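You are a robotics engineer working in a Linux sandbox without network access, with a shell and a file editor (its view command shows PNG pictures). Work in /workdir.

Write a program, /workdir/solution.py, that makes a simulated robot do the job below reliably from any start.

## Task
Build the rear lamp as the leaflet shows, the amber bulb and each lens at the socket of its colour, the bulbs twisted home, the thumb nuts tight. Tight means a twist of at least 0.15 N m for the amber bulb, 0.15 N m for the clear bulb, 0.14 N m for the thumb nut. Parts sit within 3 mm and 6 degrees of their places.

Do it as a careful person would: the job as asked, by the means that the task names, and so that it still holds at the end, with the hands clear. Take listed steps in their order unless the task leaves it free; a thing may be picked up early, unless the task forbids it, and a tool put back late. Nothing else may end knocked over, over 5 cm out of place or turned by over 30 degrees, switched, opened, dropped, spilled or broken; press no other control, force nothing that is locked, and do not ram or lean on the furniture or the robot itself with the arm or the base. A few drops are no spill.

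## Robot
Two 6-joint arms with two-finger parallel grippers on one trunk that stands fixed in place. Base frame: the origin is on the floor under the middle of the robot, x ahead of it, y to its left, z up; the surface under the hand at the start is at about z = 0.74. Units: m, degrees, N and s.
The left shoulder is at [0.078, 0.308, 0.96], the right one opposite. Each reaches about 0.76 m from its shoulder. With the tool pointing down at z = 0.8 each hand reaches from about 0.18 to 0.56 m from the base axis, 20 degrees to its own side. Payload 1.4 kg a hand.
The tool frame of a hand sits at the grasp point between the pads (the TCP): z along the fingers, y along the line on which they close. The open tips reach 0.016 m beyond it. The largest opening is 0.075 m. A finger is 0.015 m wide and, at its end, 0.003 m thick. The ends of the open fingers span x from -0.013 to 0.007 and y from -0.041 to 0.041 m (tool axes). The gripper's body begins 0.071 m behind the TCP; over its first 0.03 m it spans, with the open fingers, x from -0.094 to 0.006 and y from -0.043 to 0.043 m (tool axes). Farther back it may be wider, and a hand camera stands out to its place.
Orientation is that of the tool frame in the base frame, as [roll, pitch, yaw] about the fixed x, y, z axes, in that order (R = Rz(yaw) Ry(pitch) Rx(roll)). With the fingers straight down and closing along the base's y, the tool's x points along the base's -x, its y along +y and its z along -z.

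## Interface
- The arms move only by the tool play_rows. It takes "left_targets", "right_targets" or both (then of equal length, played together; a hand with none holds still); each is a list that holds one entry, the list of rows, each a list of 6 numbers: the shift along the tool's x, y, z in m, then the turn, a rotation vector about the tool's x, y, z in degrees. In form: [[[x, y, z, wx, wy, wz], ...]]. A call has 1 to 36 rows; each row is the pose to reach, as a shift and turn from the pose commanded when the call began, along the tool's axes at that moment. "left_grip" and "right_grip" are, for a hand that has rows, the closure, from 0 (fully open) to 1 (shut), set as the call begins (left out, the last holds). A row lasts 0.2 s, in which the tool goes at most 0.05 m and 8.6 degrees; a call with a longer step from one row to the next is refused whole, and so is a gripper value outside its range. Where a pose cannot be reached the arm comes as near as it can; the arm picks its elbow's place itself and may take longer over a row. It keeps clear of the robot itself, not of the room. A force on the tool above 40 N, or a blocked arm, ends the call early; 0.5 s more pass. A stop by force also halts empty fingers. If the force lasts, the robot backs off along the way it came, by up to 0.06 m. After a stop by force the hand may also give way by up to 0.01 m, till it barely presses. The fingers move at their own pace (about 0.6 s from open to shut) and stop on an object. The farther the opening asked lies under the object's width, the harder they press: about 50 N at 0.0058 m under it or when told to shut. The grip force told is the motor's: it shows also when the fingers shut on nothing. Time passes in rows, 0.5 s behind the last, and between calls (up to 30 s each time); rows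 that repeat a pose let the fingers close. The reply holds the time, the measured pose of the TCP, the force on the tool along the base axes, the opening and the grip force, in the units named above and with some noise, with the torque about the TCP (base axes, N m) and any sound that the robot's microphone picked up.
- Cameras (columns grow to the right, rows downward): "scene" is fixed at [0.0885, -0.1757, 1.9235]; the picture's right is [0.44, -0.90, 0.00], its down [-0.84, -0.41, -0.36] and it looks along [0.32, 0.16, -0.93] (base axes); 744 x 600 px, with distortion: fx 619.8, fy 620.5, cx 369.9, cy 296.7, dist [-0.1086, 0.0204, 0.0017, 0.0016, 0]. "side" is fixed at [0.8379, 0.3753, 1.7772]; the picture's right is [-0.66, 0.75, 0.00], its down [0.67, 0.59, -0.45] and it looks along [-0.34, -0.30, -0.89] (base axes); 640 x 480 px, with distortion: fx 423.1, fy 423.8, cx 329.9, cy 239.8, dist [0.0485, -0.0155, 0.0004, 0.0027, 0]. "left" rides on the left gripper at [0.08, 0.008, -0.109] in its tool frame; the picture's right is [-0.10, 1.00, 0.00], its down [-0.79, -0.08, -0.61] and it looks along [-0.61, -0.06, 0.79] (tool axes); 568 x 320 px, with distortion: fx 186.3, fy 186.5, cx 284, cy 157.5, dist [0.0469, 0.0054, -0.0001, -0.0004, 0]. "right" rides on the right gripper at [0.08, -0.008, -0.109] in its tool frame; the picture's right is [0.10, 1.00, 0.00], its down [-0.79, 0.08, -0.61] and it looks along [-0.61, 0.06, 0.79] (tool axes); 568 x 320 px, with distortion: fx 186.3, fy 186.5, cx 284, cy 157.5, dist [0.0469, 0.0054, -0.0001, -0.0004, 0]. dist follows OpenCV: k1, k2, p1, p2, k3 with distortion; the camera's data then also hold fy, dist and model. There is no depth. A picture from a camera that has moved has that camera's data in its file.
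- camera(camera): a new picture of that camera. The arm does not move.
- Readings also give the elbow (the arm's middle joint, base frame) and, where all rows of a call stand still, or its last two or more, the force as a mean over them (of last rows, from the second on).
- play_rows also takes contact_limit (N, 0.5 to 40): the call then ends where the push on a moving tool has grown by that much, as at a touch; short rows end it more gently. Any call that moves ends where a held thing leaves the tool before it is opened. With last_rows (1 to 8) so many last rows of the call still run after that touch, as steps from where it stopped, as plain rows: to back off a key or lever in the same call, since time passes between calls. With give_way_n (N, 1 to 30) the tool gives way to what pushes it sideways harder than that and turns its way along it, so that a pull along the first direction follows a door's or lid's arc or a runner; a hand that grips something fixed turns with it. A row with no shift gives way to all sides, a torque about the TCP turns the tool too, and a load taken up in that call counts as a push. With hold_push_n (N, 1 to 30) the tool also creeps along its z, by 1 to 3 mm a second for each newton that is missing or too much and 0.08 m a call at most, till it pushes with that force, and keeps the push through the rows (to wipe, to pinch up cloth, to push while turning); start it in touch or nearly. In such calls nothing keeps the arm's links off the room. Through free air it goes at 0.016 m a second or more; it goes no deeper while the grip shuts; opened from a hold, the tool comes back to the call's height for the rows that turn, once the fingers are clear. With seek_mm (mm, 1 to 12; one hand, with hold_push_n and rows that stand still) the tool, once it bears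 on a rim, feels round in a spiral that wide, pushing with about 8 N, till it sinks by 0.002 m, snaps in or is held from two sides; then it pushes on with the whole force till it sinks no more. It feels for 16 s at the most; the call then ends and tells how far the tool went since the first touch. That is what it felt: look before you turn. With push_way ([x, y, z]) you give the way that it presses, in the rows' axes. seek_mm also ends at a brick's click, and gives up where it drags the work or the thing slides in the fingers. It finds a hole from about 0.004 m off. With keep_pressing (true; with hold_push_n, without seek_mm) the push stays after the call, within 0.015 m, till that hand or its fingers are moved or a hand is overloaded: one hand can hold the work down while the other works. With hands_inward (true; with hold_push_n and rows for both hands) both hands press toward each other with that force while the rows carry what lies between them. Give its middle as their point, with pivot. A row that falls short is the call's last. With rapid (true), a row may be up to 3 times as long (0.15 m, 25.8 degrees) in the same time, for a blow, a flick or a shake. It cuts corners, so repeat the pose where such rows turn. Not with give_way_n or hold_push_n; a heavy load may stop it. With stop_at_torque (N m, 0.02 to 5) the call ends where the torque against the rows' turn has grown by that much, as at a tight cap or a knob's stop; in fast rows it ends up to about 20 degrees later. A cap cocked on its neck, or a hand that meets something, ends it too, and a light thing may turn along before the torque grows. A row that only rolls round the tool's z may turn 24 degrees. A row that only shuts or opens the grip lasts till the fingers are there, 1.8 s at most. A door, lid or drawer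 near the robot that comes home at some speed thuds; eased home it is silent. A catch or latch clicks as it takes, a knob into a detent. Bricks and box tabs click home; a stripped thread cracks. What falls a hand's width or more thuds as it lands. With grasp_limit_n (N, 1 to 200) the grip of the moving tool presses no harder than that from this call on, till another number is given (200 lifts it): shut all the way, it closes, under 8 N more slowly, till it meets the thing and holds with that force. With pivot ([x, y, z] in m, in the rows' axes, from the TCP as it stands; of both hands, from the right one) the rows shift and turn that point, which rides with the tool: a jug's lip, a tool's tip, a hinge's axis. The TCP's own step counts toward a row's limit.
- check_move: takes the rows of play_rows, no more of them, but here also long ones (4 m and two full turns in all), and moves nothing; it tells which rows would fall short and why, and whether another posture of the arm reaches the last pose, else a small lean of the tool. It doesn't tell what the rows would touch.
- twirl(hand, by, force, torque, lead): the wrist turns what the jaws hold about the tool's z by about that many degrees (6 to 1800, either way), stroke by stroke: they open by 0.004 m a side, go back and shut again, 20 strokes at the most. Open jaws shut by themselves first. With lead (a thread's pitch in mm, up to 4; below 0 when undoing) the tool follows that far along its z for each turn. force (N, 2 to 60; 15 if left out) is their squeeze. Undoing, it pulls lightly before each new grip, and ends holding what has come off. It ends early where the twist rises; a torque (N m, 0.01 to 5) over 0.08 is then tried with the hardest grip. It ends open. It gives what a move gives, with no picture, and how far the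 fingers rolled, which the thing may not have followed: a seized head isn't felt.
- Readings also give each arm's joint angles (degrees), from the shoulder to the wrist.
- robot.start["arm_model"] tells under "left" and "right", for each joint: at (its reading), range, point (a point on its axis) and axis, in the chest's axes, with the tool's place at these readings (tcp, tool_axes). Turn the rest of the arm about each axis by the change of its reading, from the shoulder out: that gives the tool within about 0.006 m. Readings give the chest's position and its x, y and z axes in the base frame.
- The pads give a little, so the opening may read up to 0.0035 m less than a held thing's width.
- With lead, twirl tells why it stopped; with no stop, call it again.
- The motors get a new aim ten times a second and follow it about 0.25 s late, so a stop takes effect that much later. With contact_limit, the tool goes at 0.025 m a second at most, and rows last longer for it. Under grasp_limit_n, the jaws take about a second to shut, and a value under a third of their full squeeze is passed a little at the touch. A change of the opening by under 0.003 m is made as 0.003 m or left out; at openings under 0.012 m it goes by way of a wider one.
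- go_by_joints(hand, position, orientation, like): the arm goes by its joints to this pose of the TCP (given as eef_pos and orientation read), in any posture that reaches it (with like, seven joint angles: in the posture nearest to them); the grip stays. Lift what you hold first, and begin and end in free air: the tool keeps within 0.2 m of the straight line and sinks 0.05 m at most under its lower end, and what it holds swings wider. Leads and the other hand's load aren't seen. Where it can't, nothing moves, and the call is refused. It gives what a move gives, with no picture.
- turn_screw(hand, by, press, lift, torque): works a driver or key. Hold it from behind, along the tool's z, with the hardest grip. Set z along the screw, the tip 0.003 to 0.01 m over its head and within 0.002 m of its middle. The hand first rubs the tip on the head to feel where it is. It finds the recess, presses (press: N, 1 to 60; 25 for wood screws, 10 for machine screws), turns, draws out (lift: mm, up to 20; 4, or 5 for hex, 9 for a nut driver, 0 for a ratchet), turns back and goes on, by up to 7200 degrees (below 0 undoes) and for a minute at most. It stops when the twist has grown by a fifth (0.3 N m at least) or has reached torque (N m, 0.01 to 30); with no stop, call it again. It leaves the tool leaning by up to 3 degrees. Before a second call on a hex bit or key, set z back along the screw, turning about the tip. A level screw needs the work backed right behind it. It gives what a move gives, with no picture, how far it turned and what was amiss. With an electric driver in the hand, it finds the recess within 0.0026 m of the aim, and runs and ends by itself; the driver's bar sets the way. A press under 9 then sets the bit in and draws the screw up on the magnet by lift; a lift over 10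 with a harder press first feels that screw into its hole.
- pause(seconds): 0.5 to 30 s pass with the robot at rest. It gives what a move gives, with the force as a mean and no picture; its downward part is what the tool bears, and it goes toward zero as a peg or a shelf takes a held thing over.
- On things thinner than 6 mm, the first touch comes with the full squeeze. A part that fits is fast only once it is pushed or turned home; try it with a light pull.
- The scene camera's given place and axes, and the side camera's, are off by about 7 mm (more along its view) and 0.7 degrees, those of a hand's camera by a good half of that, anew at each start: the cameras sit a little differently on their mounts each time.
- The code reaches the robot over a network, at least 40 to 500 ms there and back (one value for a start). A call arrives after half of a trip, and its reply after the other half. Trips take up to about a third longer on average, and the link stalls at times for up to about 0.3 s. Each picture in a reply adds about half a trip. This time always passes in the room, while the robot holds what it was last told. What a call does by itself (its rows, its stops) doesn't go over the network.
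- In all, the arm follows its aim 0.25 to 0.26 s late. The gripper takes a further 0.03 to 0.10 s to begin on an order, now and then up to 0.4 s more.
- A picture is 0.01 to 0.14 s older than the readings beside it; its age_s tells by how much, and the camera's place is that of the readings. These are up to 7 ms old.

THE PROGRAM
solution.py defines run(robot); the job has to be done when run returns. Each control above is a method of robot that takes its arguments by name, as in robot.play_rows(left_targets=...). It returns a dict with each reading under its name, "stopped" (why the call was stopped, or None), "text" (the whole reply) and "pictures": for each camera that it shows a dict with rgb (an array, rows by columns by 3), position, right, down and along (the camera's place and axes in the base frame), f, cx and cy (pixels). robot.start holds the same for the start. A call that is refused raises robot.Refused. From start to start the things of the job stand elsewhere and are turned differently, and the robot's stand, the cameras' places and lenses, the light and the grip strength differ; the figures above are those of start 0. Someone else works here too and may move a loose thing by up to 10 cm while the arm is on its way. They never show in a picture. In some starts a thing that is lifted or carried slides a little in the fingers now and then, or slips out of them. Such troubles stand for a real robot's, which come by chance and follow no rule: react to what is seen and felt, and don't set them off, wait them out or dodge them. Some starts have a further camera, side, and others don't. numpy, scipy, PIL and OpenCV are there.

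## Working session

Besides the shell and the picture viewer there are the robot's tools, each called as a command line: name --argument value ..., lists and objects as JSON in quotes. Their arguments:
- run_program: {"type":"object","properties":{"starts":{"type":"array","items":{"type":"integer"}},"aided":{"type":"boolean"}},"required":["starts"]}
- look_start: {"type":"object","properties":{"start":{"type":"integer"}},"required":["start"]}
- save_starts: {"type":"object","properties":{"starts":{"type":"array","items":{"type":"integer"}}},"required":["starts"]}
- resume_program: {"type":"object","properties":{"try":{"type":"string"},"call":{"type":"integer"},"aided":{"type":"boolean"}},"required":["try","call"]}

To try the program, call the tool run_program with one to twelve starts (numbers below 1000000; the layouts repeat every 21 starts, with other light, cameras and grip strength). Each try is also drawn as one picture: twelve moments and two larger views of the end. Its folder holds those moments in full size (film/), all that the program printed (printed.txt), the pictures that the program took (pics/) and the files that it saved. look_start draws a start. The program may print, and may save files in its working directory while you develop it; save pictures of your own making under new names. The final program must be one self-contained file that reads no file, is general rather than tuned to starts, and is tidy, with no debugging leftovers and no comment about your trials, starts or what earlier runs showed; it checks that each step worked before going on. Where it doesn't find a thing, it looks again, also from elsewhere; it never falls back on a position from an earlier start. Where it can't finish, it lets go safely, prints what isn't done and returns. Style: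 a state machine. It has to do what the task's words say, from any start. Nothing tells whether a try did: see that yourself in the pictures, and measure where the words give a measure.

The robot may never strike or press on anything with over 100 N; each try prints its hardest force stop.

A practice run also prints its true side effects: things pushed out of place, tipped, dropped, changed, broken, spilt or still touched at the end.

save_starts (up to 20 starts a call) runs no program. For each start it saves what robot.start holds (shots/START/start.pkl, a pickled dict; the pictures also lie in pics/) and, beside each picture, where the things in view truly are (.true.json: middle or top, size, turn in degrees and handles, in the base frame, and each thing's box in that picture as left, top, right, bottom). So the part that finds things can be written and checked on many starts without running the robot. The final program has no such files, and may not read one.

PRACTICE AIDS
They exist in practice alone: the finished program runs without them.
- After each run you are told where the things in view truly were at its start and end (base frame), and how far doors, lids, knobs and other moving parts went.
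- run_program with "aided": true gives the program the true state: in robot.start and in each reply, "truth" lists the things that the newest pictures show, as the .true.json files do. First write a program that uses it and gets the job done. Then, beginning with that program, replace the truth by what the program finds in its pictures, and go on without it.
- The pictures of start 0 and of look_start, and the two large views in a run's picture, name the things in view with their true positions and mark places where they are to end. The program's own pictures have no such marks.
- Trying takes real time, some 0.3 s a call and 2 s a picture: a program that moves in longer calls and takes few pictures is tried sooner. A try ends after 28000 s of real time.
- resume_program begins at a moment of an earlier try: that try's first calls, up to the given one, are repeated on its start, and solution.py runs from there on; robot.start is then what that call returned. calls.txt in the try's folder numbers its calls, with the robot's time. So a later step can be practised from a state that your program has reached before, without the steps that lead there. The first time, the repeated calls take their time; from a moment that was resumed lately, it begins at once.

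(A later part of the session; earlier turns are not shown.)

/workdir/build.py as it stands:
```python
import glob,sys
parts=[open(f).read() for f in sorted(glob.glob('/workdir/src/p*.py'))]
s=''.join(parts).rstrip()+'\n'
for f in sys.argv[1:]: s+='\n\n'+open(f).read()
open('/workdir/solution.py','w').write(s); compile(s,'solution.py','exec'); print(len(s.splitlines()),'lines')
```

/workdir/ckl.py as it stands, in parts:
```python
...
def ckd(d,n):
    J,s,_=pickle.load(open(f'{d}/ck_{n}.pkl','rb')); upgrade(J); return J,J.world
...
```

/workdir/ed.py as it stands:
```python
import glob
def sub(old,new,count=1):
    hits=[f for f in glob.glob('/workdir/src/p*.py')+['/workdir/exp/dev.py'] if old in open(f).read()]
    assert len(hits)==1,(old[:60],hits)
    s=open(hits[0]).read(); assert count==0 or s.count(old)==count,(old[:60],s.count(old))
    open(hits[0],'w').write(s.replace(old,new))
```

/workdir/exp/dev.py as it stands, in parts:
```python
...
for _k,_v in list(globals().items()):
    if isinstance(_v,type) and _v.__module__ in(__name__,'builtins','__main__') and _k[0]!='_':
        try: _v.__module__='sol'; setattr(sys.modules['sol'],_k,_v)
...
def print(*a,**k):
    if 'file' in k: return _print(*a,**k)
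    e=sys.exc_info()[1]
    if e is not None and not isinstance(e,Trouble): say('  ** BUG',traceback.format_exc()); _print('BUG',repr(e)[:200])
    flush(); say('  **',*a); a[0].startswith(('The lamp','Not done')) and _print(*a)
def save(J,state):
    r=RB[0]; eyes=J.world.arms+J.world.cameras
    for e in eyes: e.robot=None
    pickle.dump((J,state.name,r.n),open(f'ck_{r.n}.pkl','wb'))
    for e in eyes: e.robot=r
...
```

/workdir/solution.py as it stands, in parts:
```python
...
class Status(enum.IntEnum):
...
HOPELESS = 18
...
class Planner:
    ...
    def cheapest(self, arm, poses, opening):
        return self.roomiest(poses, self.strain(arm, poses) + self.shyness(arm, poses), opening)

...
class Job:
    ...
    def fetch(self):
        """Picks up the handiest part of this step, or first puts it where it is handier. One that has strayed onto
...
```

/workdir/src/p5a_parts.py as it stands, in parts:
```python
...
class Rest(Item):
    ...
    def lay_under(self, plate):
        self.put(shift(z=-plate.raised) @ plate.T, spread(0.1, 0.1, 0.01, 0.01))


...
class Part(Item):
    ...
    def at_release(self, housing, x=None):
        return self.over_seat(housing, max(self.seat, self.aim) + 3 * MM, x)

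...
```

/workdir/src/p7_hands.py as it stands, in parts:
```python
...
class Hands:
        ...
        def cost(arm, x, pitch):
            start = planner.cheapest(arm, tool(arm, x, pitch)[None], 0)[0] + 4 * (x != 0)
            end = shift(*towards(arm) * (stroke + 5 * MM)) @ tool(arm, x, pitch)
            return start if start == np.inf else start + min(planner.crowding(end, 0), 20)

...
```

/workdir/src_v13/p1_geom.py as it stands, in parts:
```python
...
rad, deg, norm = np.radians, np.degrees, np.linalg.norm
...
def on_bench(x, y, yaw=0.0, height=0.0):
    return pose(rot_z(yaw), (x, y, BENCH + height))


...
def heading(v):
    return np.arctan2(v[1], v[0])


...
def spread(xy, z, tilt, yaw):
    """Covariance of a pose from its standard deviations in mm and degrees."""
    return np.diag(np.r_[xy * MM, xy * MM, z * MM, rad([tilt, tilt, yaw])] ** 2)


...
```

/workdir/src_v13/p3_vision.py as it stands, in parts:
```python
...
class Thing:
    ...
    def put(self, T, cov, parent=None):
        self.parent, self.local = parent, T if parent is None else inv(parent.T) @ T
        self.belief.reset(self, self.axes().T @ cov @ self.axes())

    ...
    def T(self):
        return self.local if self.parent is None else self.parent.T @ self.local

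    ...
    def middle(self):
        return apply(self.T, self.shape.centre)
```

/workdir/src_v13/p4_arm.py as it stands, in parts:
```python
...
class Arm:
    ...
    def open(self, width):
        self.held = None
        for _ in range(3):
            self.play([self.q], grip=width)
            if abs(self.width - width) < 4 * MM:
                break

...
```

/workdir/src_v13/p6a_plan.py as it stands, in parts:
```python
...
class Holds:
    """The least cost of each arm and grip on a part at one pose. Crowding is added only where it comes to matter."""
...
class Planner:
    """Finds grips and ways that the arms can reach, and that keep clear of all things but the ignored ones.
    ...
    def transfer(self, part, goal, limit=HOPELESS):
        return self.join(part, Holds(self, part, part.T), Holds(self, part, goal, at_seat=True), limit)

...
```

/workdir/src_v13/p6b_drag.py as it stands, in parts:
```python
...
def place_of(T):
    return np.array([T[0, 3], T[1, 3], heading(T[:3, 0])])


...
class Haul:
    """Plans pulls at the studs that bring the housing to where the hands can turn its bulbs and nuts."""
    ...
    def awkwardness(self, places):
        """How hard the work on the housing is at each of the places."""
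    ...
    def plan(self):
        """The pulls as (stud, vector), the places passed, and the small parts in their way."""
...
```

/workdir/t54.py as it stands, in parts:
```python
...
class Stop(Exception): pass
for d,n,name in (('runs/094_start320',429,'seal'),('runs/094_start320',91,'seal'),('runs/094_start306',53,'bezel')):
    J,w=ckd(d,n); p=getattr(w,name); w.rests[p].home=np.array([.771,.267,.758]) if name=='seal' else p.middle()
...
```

```bash
cd /workdir; python3 build.py exp/dev.py; grep -n "^HOPELESS\|^def clumsiness" -A1 src/p6a_plan.py; grep -n "def relay" -A36 src/p6a_plan.py; grep -n "def set_downs" -A8 src/p5a_parts.py | head -12; grep -n "def set_down" -A20 src/p7_hands.py; cat > t55.py <<'EOF'
from ckl import *
def setup():
    J,w=ckd('runs/094_start320',407); s=w.seal; h=w.housing
    print('was',place_of(h.T).round(3),deg(place_of(h.T)[2]).round(),(s.middle()*1e3).round(),deg(heading(s.T[:3,0])).round())
    s.put(on_bench(.724,.292,rad(41),s.raised),spread(1,1,1,1)); w.rests[s].lay_under(s); w.rests[s].home=np.array([.771,.267,.758])
    a=place_of(h.T)[2]; a=rad(-93) if np.cos(a-rad(-93))>0 else rad(87)
    h.put(on_bench(.421,-.11,a),spread(1,1,1,1)); s.moves=3
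    return J,w,s,h
if __name__=='__main__':
    J,w,s,h=setup()
    goal=s.at_release(h,0.0)
    for lenient in (False,True):
        P=Planner(w,s,lenient=lenient); way=P.transfer(s,goal,1000); print(lenient,way and (way.cost,way.arm.hand))
        A,B=Holds(P,s,s.T),Holds(P,s,goal,at_seat=True)
        for i,g in enumerate(s.grips):
            if A.cost[0,i]<np.inf: print('  grip',i,'c %.1f'%g.cost,'pick %.1f'%A.cost[0,i],'goal %.1f'%B.cost[0,i])
    H=Haul(w); print('holds',[(round(x[0],1),x[1].hand) for x in H.plates[0][1]], 'awk',H.awkwardness(H.here[None]))
    way,bl=H.plan(); print([(x[0],x[1].round(3),x[2][-1].round(3)) for x in way],[b.name for b in bl])
EOF
python3 t55.py
```

```text
2968 lines
6:HOPELESS = 18
7-# The corner of the robot's own deck, and balls about the hand (place in the tool frame, radius) that must clear it.
--
36:def clumsiness(arm, T):
37-    """A cost on tool poses that are bad for fine work: with a flat view, or with no reach to spare."""
165:    def relay(self, part, goal=None, keep_out=(), onward=HOPELESS):
166-        """The cheapest way to put a part down at a free spot from which it can go on to the goal, or else be righted,
167-        for less than the cost onward; or None."""
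168-        start, end = Holds(self, part, part.T), goal is not None and Holds(self, part, goal, at_seat=True)
169-        if not self.join(part, start, start, 2 * HOPELESS) or end and not self.join(part, end, end, 2 * onward):
170-            return None
171-        best, limit = None, 2 * HOPELESS
172-        for cost, (x, y) in self.free_spots(part, keep_out):
173-            for T in part.set_downs(x, y):
174-                between, left = Holds(self, part, T), limit - cost - 3 * norm(part.middle()[:2] - (x, y))
175-                first = self.join(part, start, between, min(left, HOPELESS))
176-                second = first and self.join(part, between, end or Holds(self, part, part.righted(T)),
177-                                             min(left - first.cost, onward))
178-                if second:
179-                    best, limit = first, limit - left + first.cost + second.cost
180-        return best
181-
182-    def viewpoint(self, point, distance, turn=0.0, arms=None):
183-        """An arm and a tool pose from which its camera has a good view of a point."""
184-        options = []
185-        for arm in arms or self.world.arms:
186-            towards = heading(point - ARM_BASE[arm.hand])
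187-            for lean, more, share in itertools.product((0, 15, 30, 45), (0, 0.04, 0.1, 0.2), (1, 0.5)):
188-                T = pose(pointing_down(towards + turn * share, rad(lean), towards), point) @ shift(z=-distance - more)
189-                options.append((posture_cost(arm, T) + (lean / 35) ** 2 + 40 * more + (1 - share)
190-                                + 3 * norm(point - ARM_BASE[arm.hand]), arm, T))
191-        for cost, arm, T in sorted(options, key=lambda option: option[0]):
192-            if cost < np.inf and self.clearance(apply(T, gripper_cloud(75)), 0.03) >= min(0.03, distance / 4):
193-                return arm, T
194-        raise Trouble("there is no good view")
195-
196-    def stroke(self, part, axis):
197-        """An arm, a pitch and the yaws between which it can best turn a part about an upright axis."""
198-        best = (0, None)
199-        for pitch, arm in itertools.product((0, 8, 15, 25), self.world.arms):
200-            yaws = heading(axis[:3, 3] - ARM_BASE[arm.hand]) + rad(np.arange(110, -111, -10))
201-            poses = np.array([axis @ part.turn_grip(pitch, yaw) for yaw in yaws])
233:    def set_downs(self, x, y):
234-        """Upright; a toppled part, which one grip may not turn so far, also atilt or on its side."""
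235-        sides = self.on_side(x, y, 8, least_tilt=90 * (tilt_of(self.T) > rad(135))) if self.is_toppled() else []
236-        return [self.upright(x, y)] + [self.righted(T) for T in sides] + sides
237-
238-
239-class Reflector(Part):
240-    stuff, section, details, least_fit = "chrome", 26 * MM, [REFLECTOR_WALL], 0.48
241-    tippy, side_tilt, steady_tilt = True, 62.5, 12
--
310:    def set_downs(self, x, y):
311-        return self.on_side(x, y, 8)
139:    def set_down(self, goal):
140-        arm, part, spin = self.arm, self.arm.held, self.end_spin(goal)
141-        if spin is None:
142-            raise Trouble(f"there is no way to put the {part.name} down")
143-        self.go(arm, shift(z=0.04) @ goal @ spin @ inv(part.local))
144-        self.see_held(self.world.look(arm))
145-        arm.glide(shift(z=-2 * MM) @ goal @ spin @ inv(part.local), 0.04, free=False)
146-        if isinstance(part, Lens) and abs(goal[2, 2]) < 0.7:
147-            self.fold_down(part)
148-            goal = part.upright(0, 0)
149-        part.status = Status.SPOTTED
150-        self.let_go(shift(*gap(goal @ spin, part.T)[:2]) @ goal, spread(2.5, 0.3, 0.3, 3))
151-        if not self.world.identify(arm, self.world.look(arm, part), part):
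152-            part.fallen = True
153-
154-    def fold_down(self, lens):
155-        """A lens held on edge by its flange swivels upright in a light grip, as that edge drags on the bench."""
156-        arm = self.arm
157-        arm.shut(12)
158-        back = -unit(lens.T[:3, 2] * (1, 1, 0))
159-        arm.glide(shift(z=-4 * MM) @ arm.T, 0.03, free=False)
was [ 0.4 -0.1  1.6] 91.0 [730. 290. 758.] 45.0
False (np.float64(19.110402161665366), 'left')
  grip 56 c 3.2 pick 2.9 goal 8.8
  grip 58 c 3.6 pick 2.7 goal 9.4
  grip 60 c 4.0 pick 3.0 goal 10.0
True (np.float64(19.110402161665366), 'left')
  grip 56 c 3.2 pick 2.9 goal 8.8
  grip 58 c 3.6 pick 2.7 goal 9.4
  grip 60 c 4.0 pick 3.0 goal 10.0
holds [(np.float64(9.3), 'left')] awk [1.9]
[] []
```

```bash
cd /workdir; cat > e_9.py <<'EOF'
from ed import sub
sub('''        the housing goes first."""''','''        the housing goes first. The more setbacks there were, the costlier the way may be that is the last resort."""''')
sub('''            best, limit = None, HOPELESS
            for part, x, goal in tasks:''','''            best, limit = None, HOPELESS + lenient * min(self.setbacks, 10)
            for part, x, goal in tasks:''')
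EOF
python3 e_9.py; awk 'length>120' src/p*.py; python3 build.py exp/dev.py; cat > t56.py <<'EOF'
from t55 import *
J,w,s,h=setup()
for sb in (0,4):
    J.setbacks=sb; J.item=s; s.status=Status.KNOWN
    J.hands.pick_up=lambda p,way:print('pick',p.name,round(way.cost,1),way.arm.hand) or True
    try: print(sb,J.fetch())
    except Trouble as e: print(sb,'trouble',e)
arm=w.arms[0]; way=Planner(w,s,lenient=True).transfer(s,s.at_release(h,0.0),30)
s.put(s.T@way.spin,spread(1,1,1,1)); tool=s.T@way.grip.tool
print('goal strain',Planner(w,s).cheapest(arm,s.at_release(h,0.0)@s.spins@way.grip.tool,s.release))
EOF
python3 t56.py; python3 build.py; python3 -c "import solution; print('ok')"; diff solution.py solution_v13.py; cp solution.py solution_v14.py; rm -rf src_v14; cp -r src src_v14
```

```text
2968 lines
was [ 0.4 -0.1  1.6] 91.0 [730. 290. 758.] 45.0
0 trouble there is no way to bring the seal to its seat
pick seal 19.1 left
4 State.FIT
goal strain (np.float64(2.79099330985075), np.int64(1))
2822 lines
ok
2704c2704
<         the housing goes first. The more setbacks there were, the costlier the way may be that is the last resort."""
---
>         the housing goes first."""
2710c2710
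<             best, limit = None, HOPELESS + lenient * min(self.setbacks, 10)
---
>             best, limit = None, HOPELESS
```

run_program --starts '[436,437,438,439,440,441,442,443,444,446,453,467]' --aided false

```text
start 436: the program ran to its end; ended at 1952 s after 924 calls; force stops 0; side effects: none; picture: runs/099_start436/film.png
truly, at the start (base frame, m): lamp housing middle [0.639, -0.003, 0.764], turned -91.0 degrees; reflector bowl middle [0.488, 0.406, 0.756], turned 115.0 degrees; amber lens middle [0.512, -0.443, 0.759], turned 21.0 degrees; reflector bowl middle [0.469, -0.06, 0.756], turned 65.0 degrees; red lens middle [0.562, -0.248, 0.759], turned -4.0 degrees; reflector bowl middle [0.494, 0.105, 0.756], turned -169.0 degrees; clear lens middle [0.554, -0.341, 0.759], turned -94.0 degrees; blue seal middle [0.669, 0.328, 0.758], turned -92.0 degrees; chrome bezel middle [0.701, -0.388, 0.76], turned -96.0 degrees; amber bulb middle [0.491, 0.253, 0.769], turned -92.0 degrees; clear bulb middle [0.424, 0.181, 0.751], turned 140.0 degrees; clear bulb middle [0.42, 0.303, 0.751], turned 139.0 degrees; thumb nut middle [0.547, -0.149, 0.747], turned -106.0 degrees; thumb nut middle [0.486, -0.254, 0.747], turned 125.0 degrees; bulb block middle [0.491, 0.253, 0.748], turned -92.0 degrees; reflector block middle [0.578, 0.306, 0.747], turned -90.0 degrees
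truly, at the end (base frame, m): lamp housing middle [0.448, -0.025, 0.764], turned -93.0 degrees; reflector bowl middle [0.445, 0.049, 0.764], turned 57.0 degrees; amber lens middle [0.445, 0.05, 0.791], turned 88.0 degrees; reflector bowl middle [0.441, -0.024, 0.764], turned 114.0 degrees; red lens middle [0.441, -0.024, 0.791], turned 41.0 degrees; reflector bowl middle [0.438, -0.098, 0.764], turned -179.0 degrees; clear lens middle [0.438, -0.097, 0.791], turned -16.0 degrees; blue seal middle [0.441, -0.024, 0.771], turned -93.0 degrees; chrome bezel middle [0.442, -0.024, 0.779], turned -93.0 degrees; amber bulb middle [0.445, 0.049, 0.777], turned 85.0 degrees; clear bulb middle [0.437, -0.098, 0.777], turned 99.0 degrees; clear bulb middle [0.441, -0.024, 0.777], turned 112.0 degrees; thumb nut middle [0.448, 0.113, 0.789], turned -71.0 degrees; thumb nut middle [0.434, -0.162, 0.789], turned 119.0 degrees
fit: the thumb nut does not go in
The lamp is built.

start 437: the program ran to its end; ended at 1449 s after 779 calls; force stops 0; side effects: none; picture: runs/099_start437/film.png
truly, at the start (base frame, m): lamp housing middle [0.493, -0.068, 0.764], turned 30.0 degrees; reflector bowl middle [0.401, 0.444, 0.756], turned 170.0 degrees; amber lens middle [0.401, -0.543, 0.759], turned -75.0 degrees; reflector bowl middle [0.616, 0.109, 0.756], turned 37.0 degrees; red lens middle [0.44, -0.243, 0.759], turned -78.0 degrees; reflector bowl middle [0.477, 0.267, 0.764], turned -121.0 degrees; clear lens middle [0.405, -0.407, 0.759], turned 69.0 degrees; blue seal middle [0.595, 0.324, 0.758], turned -84.0 degrees; chrome bezel middle [0.591, -0.367, 0.76], turned -99.0 degrees; amber bulb middle [0.326, 0.217, 0.751], turned -80.0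 degrees; clear bulb middle [0.538, 0.09, 0.751], turned -53.0 degrees; clear bulb middle [0.34, 0.329, 0.751], turned 98.0 degrees; thumb nut middle [0.363, -0.269, 0.747], turned 169.0 degrees; thumb nut middle [0.319, -0.266, 0.747], turned -57.0 degrees; bulb block middle [0.383, 0.276, 0.748], turned -90.0 degrees; reflector block middle [0.494, 0.322, 0.747], turned -91.0 degrees
truly, at the end (base frame, m): lamp housing middle [0.369, -0.038, 0.764], turned 73.0 degrees; reflector bowl middle [0.397, 0.031, 0.764], turned 100.0 degrees; amber lens middle [0.355, -0.111, 0.791], turned 14.0 degrees; reflector bowl middle [0.354, -0.111, 0.764], turned -3.0 degrees; red lens middle [0.375, -0.04, 0.791], turned -35.0 degrees; reflector bowl middle [0.376, -0.04, 0.764], turned -168.0 degrees; clear lens middle [0.397, 0.031, 0.791], turned 152.0 degrees; blue seal middle [0.376, -0.039, 0.771], turned -107.0 degrees; chrome bezel middle [0.376, -0.04, 0.779], turned -107.0 degrees; amber bulb middle [0.355, -0.111, 0.777], turned 89.0 degrees; clear bulb middle [0.397, 0.031, 0.777], turned -28.0 degrees; clear bulb middle [0.376, -0.04, 0.777], turned 128.0 degrees; thumb nut middle [0.416, 0.092, 0.789], turned -164.0 degrees; thumb nut middle [0.336, -0.172, 0.789], turned -67.0 degrees
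The lamp is built.

start 438: the program ran to its end; ended at 1664 s after 810 calls; force stops 0; side effects: none; picture: runs/099_start438/film.png
truly, at the start (base frame, m): lamp housing middle [0.579, 0.083, 0.764], turned -125.0 degrees; reflector bowl middle [0.557, 0.44, 0.764], turned 59.0 degrees; amber lens middle [0.446, -0.355, 0.759], turned 157.0 degrees; reflector bowl middle [0.559, 0.608, 0.756], turned 121.0 degrees; red lens middle [0.524, -0.15, 0.759], turned -74.0 degrees; reflector bowl middle [0.569, 0.323, 0.764], turned 9.0 degrees; clear lens middle [0.537, -0.248, 0.759], turned -92.0 degrees; blue seal middle [0.668, 0.44, 0.758], turned -92.0 degrees; chrome bezel middle [0.68, -0.281, 0.76], turned -76.0 degrees; amber bulb middle [0.379, 0.437, 0.751], turned -55.0 degrees; clear bulb middle [0.386, 0.342, 0.751], turned 91.0 degrees; clear bulb middle [0.379, 0.521, 0.751], turned 117.0 degrees; thumb nut middle [0.432, -0.103, 0.747], turned -102.0 degrees; thumb nut middle [0.404, -0.155, 0.747], turned 28.0 degrees; bulb block middle [0.433, 0.376, 0.748], turned -90.0 degrees; spark plug carton middle [0.463, -0.741, 0.751], turned -86.0 degrees
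truly, at the end (base frame, m): lamp housing middle [0.448, 0.105, 0.764], turned -108.0 degrees; reflector bowl middle [0.442, 0.107, 0.764], turned 15.0 degrees; amber lens middle [0.465, 0.178, 0.791], turned -151.0 degrees; reflector bowl middle [0.419, 0.037, 0.764], turned 62.0 degrees; red lens middle [0.442, 0.107, 0.791], turned -40.0 degrees; reflector bowl middle [0.464, 0.178, 0.764], turned -20.0 degrees; clear lens middle [0.42, 0.037, 0.791], turned -51.0 degrees; blue seal middle [0.442, 0.107, 0.771], turned -107.0 degrees; chrome bezel middle [0.443, 0.107, 0.779], turned -108.0 degrees; amber bulb middle [0.464, 0.178, 0.777], turned -33.0 degrees; clear bulb middle [0.442, 0.107, 0.777], turned 27.0 degrees; clear bulb middle [0.419, 0.037, 0.777], turned -31.0 degrees; thumb nut middle [0.483, 0.239, 0.789], turned -83.0 degrees; thumb nut middle [0.4, -0.024, 0.789], turned 22.0 degrees
The lamp is built.

start 439: the program ran to its end; ended at 1925 s after 870 calls; force stops 0; side effects: none; picture: runs/099_start439/film.png
truly, at the start (base frame, m): lamp housing middle [0.692, 0.0, 0.764], turned -91.0 degrees; reflector bowl middle [0.478, 0.437, 0.756], turned 155.0 degrees; amber lens middle [0.548, -0.528, 0.759], turned 31.0 degrees; reflector bowl middle [0.593, 0.26, 0.764], turned -118.0 degrees; red lens middle [0.562, -0.236, 0.759], turned -61.0 degrees; reflector bowl middle [0.48, -0.011, 0.756], turned -21.0 degrees; clear lens middle [0.562, -0.364, 0.759], turned -25.0 degrees; blue seal middle [0.712, 0.371, 0.758], turned -85.0 degrees; chrome bezel middle [0.696, -0.381, 0.76], turned -91.0 degrees; amber bulb middle [0.447, 0.085, 0.751], turned -75.0 degrees; clear bulb middle [0.603, 0.161,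 0.751], turned 28.0 degrees; clear bulb middle [0.431, 0.363, 0.751], turned -39.0 degrees; thumb nut middle [0.481, -0.169, 0.747], turned -81.0 degrees; thumb nut middle [0.477, -0.368, 0.747], turned 11.0 degrees; bulb block middle [0.483, 0.276, 0.748], turned -90.0 degrees; reflector block middle [0.594, 0.347, 0.747], turned -91.0 degrees
truly, at the end (base frame, m): lamp housing middle [0.446, -0.124, 0.764], turned -94.0 degrees; reflector bowl middle [0.445, -0.05, 0.764], turned 104.0 degrees; amber lens middle [0.445, -0.05, 0.791], turned 68.0 degrees; reflector bowl middle [0.439, -0.123, 0.764], turned -163.0 degrees; red lens middle [0.439, -0.124, 0.791], turned -49.0 degrees; reflector bowl middle [0.434, -0.197, 0.764], turned -37.0 degrees; clear lens middle [0.434, -0.197, 0.791], turned 61.0 degrees; blue seal middle [0.439, -0.123, 0.771], turned -94.0 degrees; chrome bezel middle [0.439, -0.124, 0.779], turned -94.0 degrees; amber bulb middle [0.445, -0.049, 0.777], turned 40.0 degrees; clear bulb middle [0.433, -0.197, 0.777], turned 125.0 degrees; thumb nut middle [0.45, 0.014, 0.789], turned -88.0 degrees; thumb nut middle [0.429, -0.261, 0.789], turned -8.0 degrees
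The lamp is built.

start 440: the program ran to its end; ended at 1576 s after 798 calls; force stops 0; side effects: none; picture: runs/099_start440/film.png
truly, at the start (base frame, m): lamp housing middle [0.472, -0.044, 0.764], turned -88.0 degrees; reflector bowl middle [0.715, 0.013, 0.756], turned -91.0 degrees; amber lens middle [0.527, -0.492, 0.759], turned 176.0 degrees; reflector bowl middle [0.586, 0.097, 0.756], turned 7.0 degrees; red lens middle [0.581, -0.182, 0.759], turned 3.0 degrees; reflector bowl middle [0.63, -0.066, 0.756], turned -108.0 degrees; clear lens middle [0.516, -0.37, 0.759], turned -9.0 degrees; blue seal middle [0.679, 0.323, 0.758], turned -92.0 degrees; chrome bezel middle [0.686, -0.306, 0.76], turned -85.0 degrees; amber bulb middle [0.427, 0.236, 0.751], turned 82.0 degrees; clear bulb middle [0.41, 0.149, 0.751], turned -180.0 degrees; clear bulb middle [0.513, 0.424, 0.751], turned -131.0 degrees; thumb nut middle [0.503, -0.287, 0.747], turned -81.0 degrees; thumb nut middle [0.447, -0.339, 0.747], turned 154.0 degrees; bulb block middle [0.483, 0.276, 0.748], turned -90.0 degrees; reflector block middle [0.578, 0.306, 0.747], turned -90.0 degrees
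truly, at the end (base frame, m): lamp housing middle [0.473, -0.046, 0.764], turned -88.0 degrees; reflector bowl middle [0.469, -0.12, 0.764], turned -27.0 degrees; amber lens middle [0.464, 0.028, 0.791], turned -127.0 degrees; reflector bowl middle [0.467, -0.046, 0.764], turned -5.0 degrees; red lens middle [0.467, -0.045, 0.791], turned 21.0 degrees; reflector bowl middle [0.464, 0.028, 0.764], turned -89.0 degrees; clear lens middle [0.47, -0.119, 0.791], turned 3.0 degrees; blue seal middle [0.467, -0.046, 0.771], turned -88.0 degrees; chrome bezel middle [0.467, -0.046, 0.779], turned -88.0 degrees; amber bulb middle [0.464, 0.028, 0.777], turned 116.0 degrees; clear bulb middle [0.469, -0.12, 0.777], turned 172.0 degrees; clear bulb middle [0.466, -0.046, 0.777], turned 106.0 degrees; thumb nut middle [0.471, -0.184, 0.789], turned -98.0 degrees; thumb nut middle [0.461, 0.092, 0.789], turned -125.0 degrees
fetch: the thumb nut is not where it was
The lamp is built.

start 441: the program ran to its end; ended at 1744 s after 902 calls; force stops 0; side effects: none; picture: runs/099_start441/film.png
truly, at the start (base frame, m): lamp housing middle [0.462, -0.117, 0.764], turned 173.0 degrees; reflector bowl middle [0.479, 0.098, 0.756], turned -64.0 degrees; amber lens middle [0.442, -0.479, 0.759], turned 168.0 degrees; reflector bowl middle [0.584, 0.096, 0.756], turned 13.0 degrees; red lens middle [0.444, -0.245, 0.759], turned 2.0 degrees; reflector bowl middle [0.579, -0.001, 0.756], turned -159.0 degrees; clear lens middle [0.427, -0.356, 0.759], turned -78.0 degrees; blue seal middle [0.65, 0.306, 0.758], turned -89.0 degrees; chrome bezel middle [0.584, -0.371, 0.76], turned -100.0 degrees; amber bulb middle [0.326, 0.207, 0.751], turned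 19.0 degrees; clear bulb middle [0.314, 0.299, 0.751], turned 114.0 degrees; clear bulb middle [0.319, 0.421, 0.751], turned 124.0 degrees; thumb nut middle [0.36, -0.216, 0.747], turned -160.0 degrees; thumb nut middle [0.349, -0.401, 0.747], turned 122.0 degrees; bulb block middle [0.383, 0.276, 0.748], turned -90.0 degrees; reflector block middle [0.478, 0.306, 0.747], turned -90.0 degrees
truly, at the end (base frame, m): lamp housing middle [0.429, -0.044, 0.764], turned 125.0 degrees; reflector bowl middle [0.392, 0.02, 0.764], turned -83.0 degrees; amber lens middle [0.476, -0.102, 0.791], turned -129.0 degrees; reflector bowl middle [0.434, -0.041, 0.764], turned -12.0 degrees; red lens middle [0.434, -0.041, 0.791], turned 87.0 degrees; reflector bowl middle [0.476, -0.102, 0.764], turned 163.0 degrees; clear lens middle [0.392, 0.02, 0.791], turned -21.0 degrees; blue seal middle [0.434, -0.04, 0.771], turned -55.0 degrees; chrome bezel middle [0.435, -0.04, 0.779], turned -56.0 degrees; amber bulb middle [0.476, -0.101, 0.777], turned 161.0 degrees; clear bulb middle [0.434, -0.04, 0.777], turned 107.0 degrees; clear bulb middle [0.392, 0.021, 0.777], turned 88.0 degrees; thumb nut middle [0.356, 0.073, 0.789], turned 121.0 degrees; thumb nut middle [0.513, -0.154, 0.789], turned 48.0 degrees
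fit: there is no way to bring the reflector to its seat
fit: there is no way to bring the reflector to its seat
fit: the left arm stopped: stopped in row 9 (left hand): the held thing left the tool; the commanded pose is now the measured one
The lamp is built.

start 442: the program ran to its end; ended at 2099 s after 1106 calls; force stops 0; side effects: lamp bulb on the floor; picture: runs/099_start442/film.png
truly, at the start (base frame, m): lamp housing middle [0.604, -0.005, 0.764], turned -4.0 degrees; reflector bowl middle [0.571, 0.281, 0.764], turned 6.0 degrees; amber lens middle [0.536, -0.471, 0.759], turned -112.0 degrees; reflector bowl middle [0.686, 0.49, 0.756], turned -129.0 degrees; red lens middle [0.455, -0.118, 0.759], turned -96.0 degrees; reflector bowl middle [0.514, 0.11, 0.756], turned 148.0 degrees; clear lens middle [0.52, -0.354, 0.759], turned 77.0 degrees; blue seal middle [0.738, 0.273, 0.758], turned -112.0 degrees; chrome bezel middle [0.691, -0.392, 0.76], turned -90.0 degrees; amber bulb middle [0.495, 0.29, 0.769], turned -94.0 degrees; clear bulb middle [0.392, 0.132, 0.75], turned -118.0 degrees; clear bulb middle [0.456, 0.421, 0.751], turned -103.0 degrees; thumb nut middle [0.536, -0.2, 0.747], turned 121.0 degrees; thumb nut middle [0.437, -0.186, 0.747], turned -7.0 degrees; bulb block middle [0.495, 0.29, 0.748], turned -94.0 degrees
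truly, at the end (base frame, m): lamp housing middle [0.435, 0.007, 0.764], turned -88.0 degrees; reflector bowl middle [0.427, 0.006, 0.764], turned -32.0 degrees; amber lens middle [0.479, -0.451, 0.759], turned -110.0 degrees; reflector bowl middle [0.431, -0.068, 0.764], turned -176.0 degrees; red lens middle [0.464, -0.549, 0.759], turned -146.0 degrees; reflector bowl middle [0.425, 0.08, 0.764], turned 138.0 degrees; clear lens middle [0.52, -0.354, 0.759], turned 77.0 degrees; blue seal middle [0.738, 0.273, 0.758], turned -112.0 degrees; chrome bezel middle [0.691, -0.392, 0.76], turned -90.0 degrees; amber bulb middle [0.425, 0.08, 0.777], turned 68.0 degrees; clear bulb middle [0.428, 0.006, 0.777], turned 118.0 degrees; thumb nut middle [0.536, -0.2, 0.747], turned 121.0 degrees; thumb nut middle [0.437, -0.186, 0.747], turned -7.0 degrees
fetch: there is no way to bring the clear bulb to its seat
Not done: clear bulb, seal, red lens, amber lens, clear lens, bezel, thumb nut, thumb nut

start 443: the program ran to its end; ended at 1948 s after 900 calls; force stops 0; side effects: none; picture: runs/099_start443/film.png
truly, at the start (base frame, m): lamp housing middle [0.592, -0.046, 0.764], turned -25.0 degrees; reflector bowl middle [0.425, 0.377, 0.756], turned -1.0 degrees; amber lens middle [0.536, -0.542, 0.759], turned -12.0 degrees; reflector bowl middle [0.509, 0.118, 0.756], turned -58.0 degrees; red lens middle [0.582, -0.202, 0.759], turned -90.0 degrees; reflector bowl middle [0.71, 0.105, 0.756], turned 1.0 degrees; clear lens middle [0.583, -0.346, 0.759], turned -95.0 degrees; blue seal middle [0.73, 0.322, 0.758], turned -63.0 degrees; chrome bezel middle [0.696, -0.328, 0.76], turned -97.0 degrees; amber bulb middle [0.498,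 0.272, 0.769], turned -85.0 degrees; clear bulb middle [0.436, 0.246, 0.751], turned -111.0 degrees; clear bulb middle [0.467, 0.465, 0.751], turned 114.0 degrees; thumb nut middle [0.463, -0.23, 0.747], turned -34.0 degrees; thumb nut middle [0.414, -0.321, 0.747], turned -170.0 degrees; bulb block middle [0.498, 0.272, 0.748], turned -85.0 degrees; reflector block middle [0.578, 0.306, 0.747], turned -90.0 degrees
truly, at the end (base frame, m): lamp housing middle [0.469, -0.048, 0.764], turned -82.0 degrees; reflector bowl middle [0.452, 0.024, 0.764], turned 22.0 degrees; amber lens middle [0.452, 0.023, 0.791], turned 58.0 degrees; reflector bowl middle [0.463, -0.049, 0.764], turned -113.0 degrees; red lens middle [0.463, -0.049, 0.791], turned -65.0 degrees; reflector bowl middle [0.472, -0.122, 0.764], turned -61.0 degrees; clear lens middle [0.473, -0.122, 0.791], turned -48.0 degrees; blue seal middle [0.462, -0.05, 0.771], turned -82.0 degrees; chrome bezel middle [0.463, -0.05, 0.779], turned -82.0 degrees; amber bulb middle [0.452, 0.024, 0.777], turned 153.0 degrees; clear bulb middle [0.462, -0.049, 0.777], turned 104.0 degrees; clear bulb middle [0.472, -0.123, 0.777], turned 173.0 degrees; thumb nut middle [0.444, 0.087, 0.789], turned -81.0 degrees; thumb nut middle [0.481, -0.186, 0.789], turned -130.0 degrees
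fetch: the reflector is not where it was
fit: the left arm stopped: stopped in row 17 (left hand): the held thing left the tool; the commanded pose is now the measured one
The lamp is built.

start 444: the program ran to its end; ended at 1741 s after 845 calls; force stops 0; side effects: none; picture: runs/099_start444/film.png
truly, at the start (base frame, m): lamp housing middle [0.402, -0.055, 0.764], turned 13.0 degrees; reflector bowl middle [0.329, 0.404, 0.756], turned -174.0 degrees; amber lens middle [0.387, -0.555, 0.759], turned -40.0 degrees; reflector bowl middle [0.463, 0.108, 0.756], turned 65.0 degrees; red lens middle [0.454, -0.258, 0.759], turned -87.0 degrees; reflector bowl middle [0.444, 0.3, 0.764], turned -142.0 degrees; clear lens middle [0.438, -0.425, 0.759], turned -81.0 degrees; blue seal middle [0.573, 0.302, 0.758], turned -93.0 degrees; chrome bezel middle [0.555, -0.369, 0.76], turned -93.0 degrees; amber bulb middle [0.271, 0.223, 0.751], turned 36.0 degrees; clear bulb middle [0.331, 0.055, 0.751], turned -77.0 degrees; clear bulb middle [0.333, 0.284, 0.769], turned -90.0 degrees; thumb nut middle [0.435, -0.164, 0.747], turned -153.0 degrees; thumb nut middle [0.325, -0.22, 0.747], turned 174.0 degrees; bulb block middle [0.333, 0.226, 0.748], turned -90.0 degrees; reflector block middle [0.444, 0.3, 0.747], turned -85.0 degrees
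truly, at the end (base frame, m): lamp housing middle [0.376, -0.073, 0.764], turned 39.0 degrees; reflector bowl middle [0.438, -0.032, 0.764], turned 110.0 degrees; amber lens middle [0.323, -0.125, 0.791], turned 37.0 degrees; red lens middle [0.381, -0.079, 0.791], turned -73.0 degrees; reflector bowl middle [0.322, -0.125, 0.764], turned 105.0 degrees; clear lens middle [0.438, -0.033, 0.791], turned -43.0 degrees; blue seal middle [0.38, -0.079, 0.771], turned -141.0 degrees; chrome bezel middle [0.38, -0.079, 0.779], turned 39.0 degrees; amber bulb middle [0.323, -0.125, 0.777], turned -166.0 degrees; clear bulb middle [0.381, -0.078, 0.777], turned -170.0 degrees; clear bulb middle [0.438, -0.032, 0.777], turned 129.0 degrees; thumb nut middle [0.488, 0.008, 0.789], turned -169.0 degrees; thumb nut middle [0.273, -0.165, 0.789], turned -153.0 degrees
The lamp is built.

start 446: the program ran to its end; ended at 2269 s after 982 calls; force stops 0; side effects: none; picture: runs/099_start446/film.png
truly, at the start (base frame, m): lamp housing middle [0.561, -0.042, 0.764], turned -148.0 degrees; reflector bowl middle [0.564, 0.414, 0.756], turned -112.0 degrees; amber lens middle [0.462, -0.534, 0.759], turned -139.0 degrees; reflector bowl middle [0.465, 0.425, 0.756], turned 161.0 degrees; red lens middle [0.432, -0.276, 0.759], turned 1.0 degrees; reflector bowl middle [0.588, 0.16, 0.764], turned -151.0 degrees; clear lens middle [0.548, -0.26, 0.759], turned -97.0 degrees; blue seal middle [0.771, 0.267, 0.758], turned -116.0 degrees; chrome bezel middle [0.665, -0.382, 0.76], turned -85.0 degrees; amber bulb middle [0.367, 0.244, 0.751], turned 101.0 degrees; clear bulb middle [0.363, 0.176, 0.751], turned 93.0 degrees; clear bulb middle [0.456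, 0.273, 0.769], turned -99.0 degrees; thumb nut middle [0.435, -0.364, 0.747], turned -122.0 degrees; thumb nut middle [0.506, -0.365, 0.747], turned -41.0 degrees; bulb block middle [0.447, 0.216, 0.748], turned -99.0 degrees; reflector block middle [0.566, 0.273, 0.747], turned -85.0 degrees
truly, at the end (base frame, m): lamp housing middle [0.431, -0.045, 0.764], turned -112.0 degrees; reflector bowl middle [0.425, -0.043, 0.764], turned 168.0 degrees; amber lens middle [0.454, 0.025, 0.791], turned -61.0 degrees; reflector bowl middle [0.453, 0.025, 0.764], turned 109.0 degrees; red lens middle [0.425, -0.043, 0.791], turned 38.0 degrees; reflector bowl middle [0.397, -0.111, 0.764], turned 153.0 degrees; clear lens middle [0.396, -0.111, 0.791], turned -68.0 degrees; blue seal middle [0.425, -0.042, 0.771], turned -112.0 degrees; chrome bezel middle [0.424, -0.044, 0.779], turned -113.0 degrees; amber bulb middle [0.453, 0.026, 0.777], turned 95.0 degrees; clear bulb middle [0.397, -0.111, 0.777], turned 98.0 degrees; clear bulb middle [0.425, -0.043, 0.777], turned 149.0 degrees; thumb nut middle [0.372, -0.17, 0.789], turned -102.0 degrees; thumb nut middle [0.477, 0.085, 0.789], turned -10.0 degrees
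fit: the amber bulb does not go in
The lamp is built.

start 453: the program ran to its end; ended at 482 s after 226 calls; force stops 0; side effects: none; picture: runs/099_start453/film.png
truly, at the start (base frame, m): lamp housing middle [0.606, -0.104, 0.764], turned -173.0 degrees; reflector bowl middle [0.45, 0.501, 0.756], turned -88.0 degrees; amber lens middle [0.545, -0.444, 0.759], turned -135.0 degrees; reflector bowl middle [0.701, 0.019, 0.756], turned -122.0 degrees; red lens middle [0.578, -0.244, 0.759], turned -90.0 degrees; reflector bowl middle [0.543, 0.096, 0.756], turned -83.0 degrees; clear lens middle [0.468, -0.316, 0.759], turned -89.0 degrees; blue seal middle [0.696, 0.322, 0.758], turned -98.0 degrees; chrome bezel middle [0.706, -0.386, 0.76], turned -97.0 degrees; amber bulb middle [0.418, 0.225, 0.751], turned -179.0 degrees; clear bulb middle [0.45, 0.136, 0.751], turned 97.0 degrees; clear bulb middle [0.425, 0.307, 0.751], turned 73.0 degrees; thumb nut middle [0.561, -0.312, 0.747], turned 140.0 degrees; thumb nut middle [0.422, -0.432, 0.747], turned 2.0 degrees; bulb block middle [0.483, 0.276, 0.748], turned -90.0 degrees; reflector block middle [0.578, 0.306, 0.747], turned -90.0 degrees
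truly, at the end (base frame, m): lamp housing middle [0.458, -0.089, 0.764], turned -90.0 degrees; reflector bowl middle [0.452, -0.015, 0.764], turned -157.0 degrees; amber lens middle [0.545, -0.444, 0.759], turned -135.0 degrees; reflector bowl middle [0.786, 0.056, 0.756], turned -122.0 degrees; red lens middle [0.477, -0.536, 0.759], turned -130.0 degrees; reflector bowl middle [0.452, -0.089, 0.764], turned -113.0 degrees; clear lens middle [0.476, -0.393, 0.759], turned -109.0 degrees; blue seal middle [0.696, 0.322, 0.758], turned -98.0 degrees; chrome bezel middle [0.706, -0.386, 0.76], turned -97.0 degrees; amber bulb middle [0.418, 0.225, 0.751], turned -179.0 degrees; clear bulb middle [0.45, 0.136, 0.751], turned 97.0 degrees; clear bulb middle [0.425, 0.307, 0.751], turned 73.0 degrees; thumb nut middle [0.561, -0.312, 0.747], turned 140.0 degrees; thumb nut middle [0.422, -0.432, 0.747], turned 2.0 degrees
fetch: there is no way to bring the reflector to its seat
fetch: there is no way to bring the reflector to its seat
fetch: there is no way to bring the reflector to its seat
fetch: there is no way to bring the reflector to its seat
fetch: there is no way to bring the reflector to its seat
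fetch: there is no way to bring the reflector to its seat
fetch: there is no way to bring the reflector to its seat
Not done: reflector, amber bulb, clear bulb, clear bulb, seal, red lens, amber lens, clear lens, bezel, thumb nut, thumb nut

start 467: the program ran to its end; ended at 1746 s after 886 calls; force stops 0; side effects: none; picture: runs/099_start467/film.png
truly, at the start (base frame, m): lamp housing middle [0.561, -0.042, 0.764], turned -148.0 degrees; reflector bowl middle [0.564, 0.414, 0.756], turned -112.0 degrees; amber lens middle [0.462, -0.534, 0.759], turned -139.0 degrees; reflector bowl middle [0.465, 0.425, 0.756], turned 161.0 degrees; red lens middle [0.432, -0.276, 0.759], turned 1.0 degrees; reflector bowl middle [0.588, 0.16, 0.764], turned -151.0 degrees; clear lens middle [0.548, -0.26, 0.759], turned -97.0 degrees; blue seal middle [0.771, 0.267, 0.758], turned -116.0 degrees; chrome bezel middle [0.665, -0.382, 0.76], turned -85.0 degrees; amber bulb middle [0.367, 0.244, 0.751], turned 101.0 degrees; clear bulb middle [0.363, 0.176, 0.751], turned 93.0 degrees; clear bulb middle [0.456, 0.273, 0.769], turned -99.0 degrees; thumb nut middle [0.435, -0.364, 0.747], turned -122.0 degrees; thumb nut middle [0.506, -0.365, 0.747], turned -41.0 degrees; bulb block middle [0.447, 0.216, 0.748], turned -99.0 degrees; reflector block middle [0.566, 0.273, 0.747], turned -85.0 degrees
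truly, at the end (base frame, m): lamp housing middle [0.418, -0.079, 0.764], turned -89.0 degrees; reflector bowl middle [0.411, -0.079, 0.764], turned -175.0 degrees; amber lens middle [0.41, -0.006, 0.791], turned -68.0 degrees; reflector bowl middle [0.409, -0.005, 0.764], turned 54.0 degrees; red lens middle [0.411, -0.079, 0.791], turned 49.0 degrees; reflector bowl middle [0.411, -0.153, 0.764], turned 163.0 degrees; clear lens middle [0.412, -0.153, 0.791], turned -66.0 degrees; blue seal middle [0.411, -0.079, 0.771], turned -89.0 degrees; chrome bezel middle [0.411, -0.08, 0.779], turned -89.0 degrees; amber bulb middle [0.41, -0.005, 0.777], turned 94.0 degrees; clear bulb middle [0.412, -0.153, 0.777], turned -158.0 degrees; clear bulb middle [0.411, -0.079, 0.777], turned 122.0 degrees; thumb nut middle [0.413, -0.217, 0.789], turned -119.0 degrees; thumb nut middle [0.409, 0.059, 0.789], turned 107.0 degrees
fetch: the clear bulb is not where it was
fetch: the thumb nut is not where it was
The lamp is built.
```

```bash
cd /workdir; python3 - <<'EOF'
from PIL import Image, ImageDraw
import glob
W,H=426,300
M=Image.new('RGB',(W*4,H*4))
fs=sorted(glob.glob('runs/099_start442/film/*.png'))[:8]+[sorted(glob.glob('runs/099_start453/film/*.png'))[i] for i in (0,4,5,6,7,8,9,11)]
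for i,f in enumerate(fs):
    im=Image.open(f).convert('RGB').crop((72,0,568,400)).resize((W,H),Image.LANCZOS); ImageDraw.Draw(im).text((4,4),f[9:17]+f[22:]); M.paste(im,(i%4*W,i//4*H))
M.save('v/m.jpg',quality=88)
EOF
ls runs/099_start442/pics | grep -v json | sed 's/.png//' | tr '\n' ' ' | cut -c1-1900
```

```text
000_left 000_right 000_scene 000_side 003_left 007_right 008_scene 012_left 015_left 017_left 020_left 026_right 028_right 031_right 033_right 036_scene 040_right 042_right 045_right 047_right 049_right 055_left 057_left 060_left 063_left 066_left 068_left 071_left 073_left 080_right 082_right 089_right 092_right 096_right 1000_left 1001_left 1005_right 1007_right 1009_right 1013_left 1015_left 1017_left 1019_scene 1020_side 1023_left 1024_left 1026_left 1027_left 1029_left 102_left 1030_left 1032_left 1033_left 1037_right 1038_right 1040_right 1041_right 1043_right 1044_right 1046_right 1047_right 1049_scene 1050_side 1053_left 1054_left 1056_left 1057_left 1059_left 105_left 1060_left 1064_right 1066_right 1068_right 1070_scene 1071_side 1074_left 1075_left 1077_left 1078_left 1080_left 1081_left 1085_right 1087_right 1089_right 1091_scene 1092_side 1095_left 1096_left 1098_left 1099_left 1101_left 1102_left 1104_left 1105_left 1109_right 1111_right 1113_right 1117_left 1119_left 1121_left 1123_left 1125_scene 1126_side 1129_left 1130_left 1132_left 1133_left 1135_left 1136_left 1138_left 1139_left 1143_right 1144_right 1146_right 1147_right 1149_right 1150_right 1152_right 1153_right 116_left 119_left 123_left 127_left 139_left 145_left 147_left 159_left 166_right 181_left 184_left 186_left 194_left 196_left 199_left 210_left 212_left 215_left 217_left 223_left 225_left 227_left 239_left 242_left 244_left 255_left 257_left 262_left 264_left 266_left 271_left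 274_left 276_left 290_left 293_left 295_left 301_left 304_left 306_left 317_left 319_left 335_left 337_left 342_left 346_left 348_left 361_right 363_right 383_left 385_left 387_left 389_left 391_scene 392_side 395_left 396_left 398_left 399_left 401_left 402_left 407_right 409_right 412_right 414_scene 415_side 418_left 419_left 421_left 422_left 424_left 425_left 429_right 431_right 433_right 435_scene 438_rig
```

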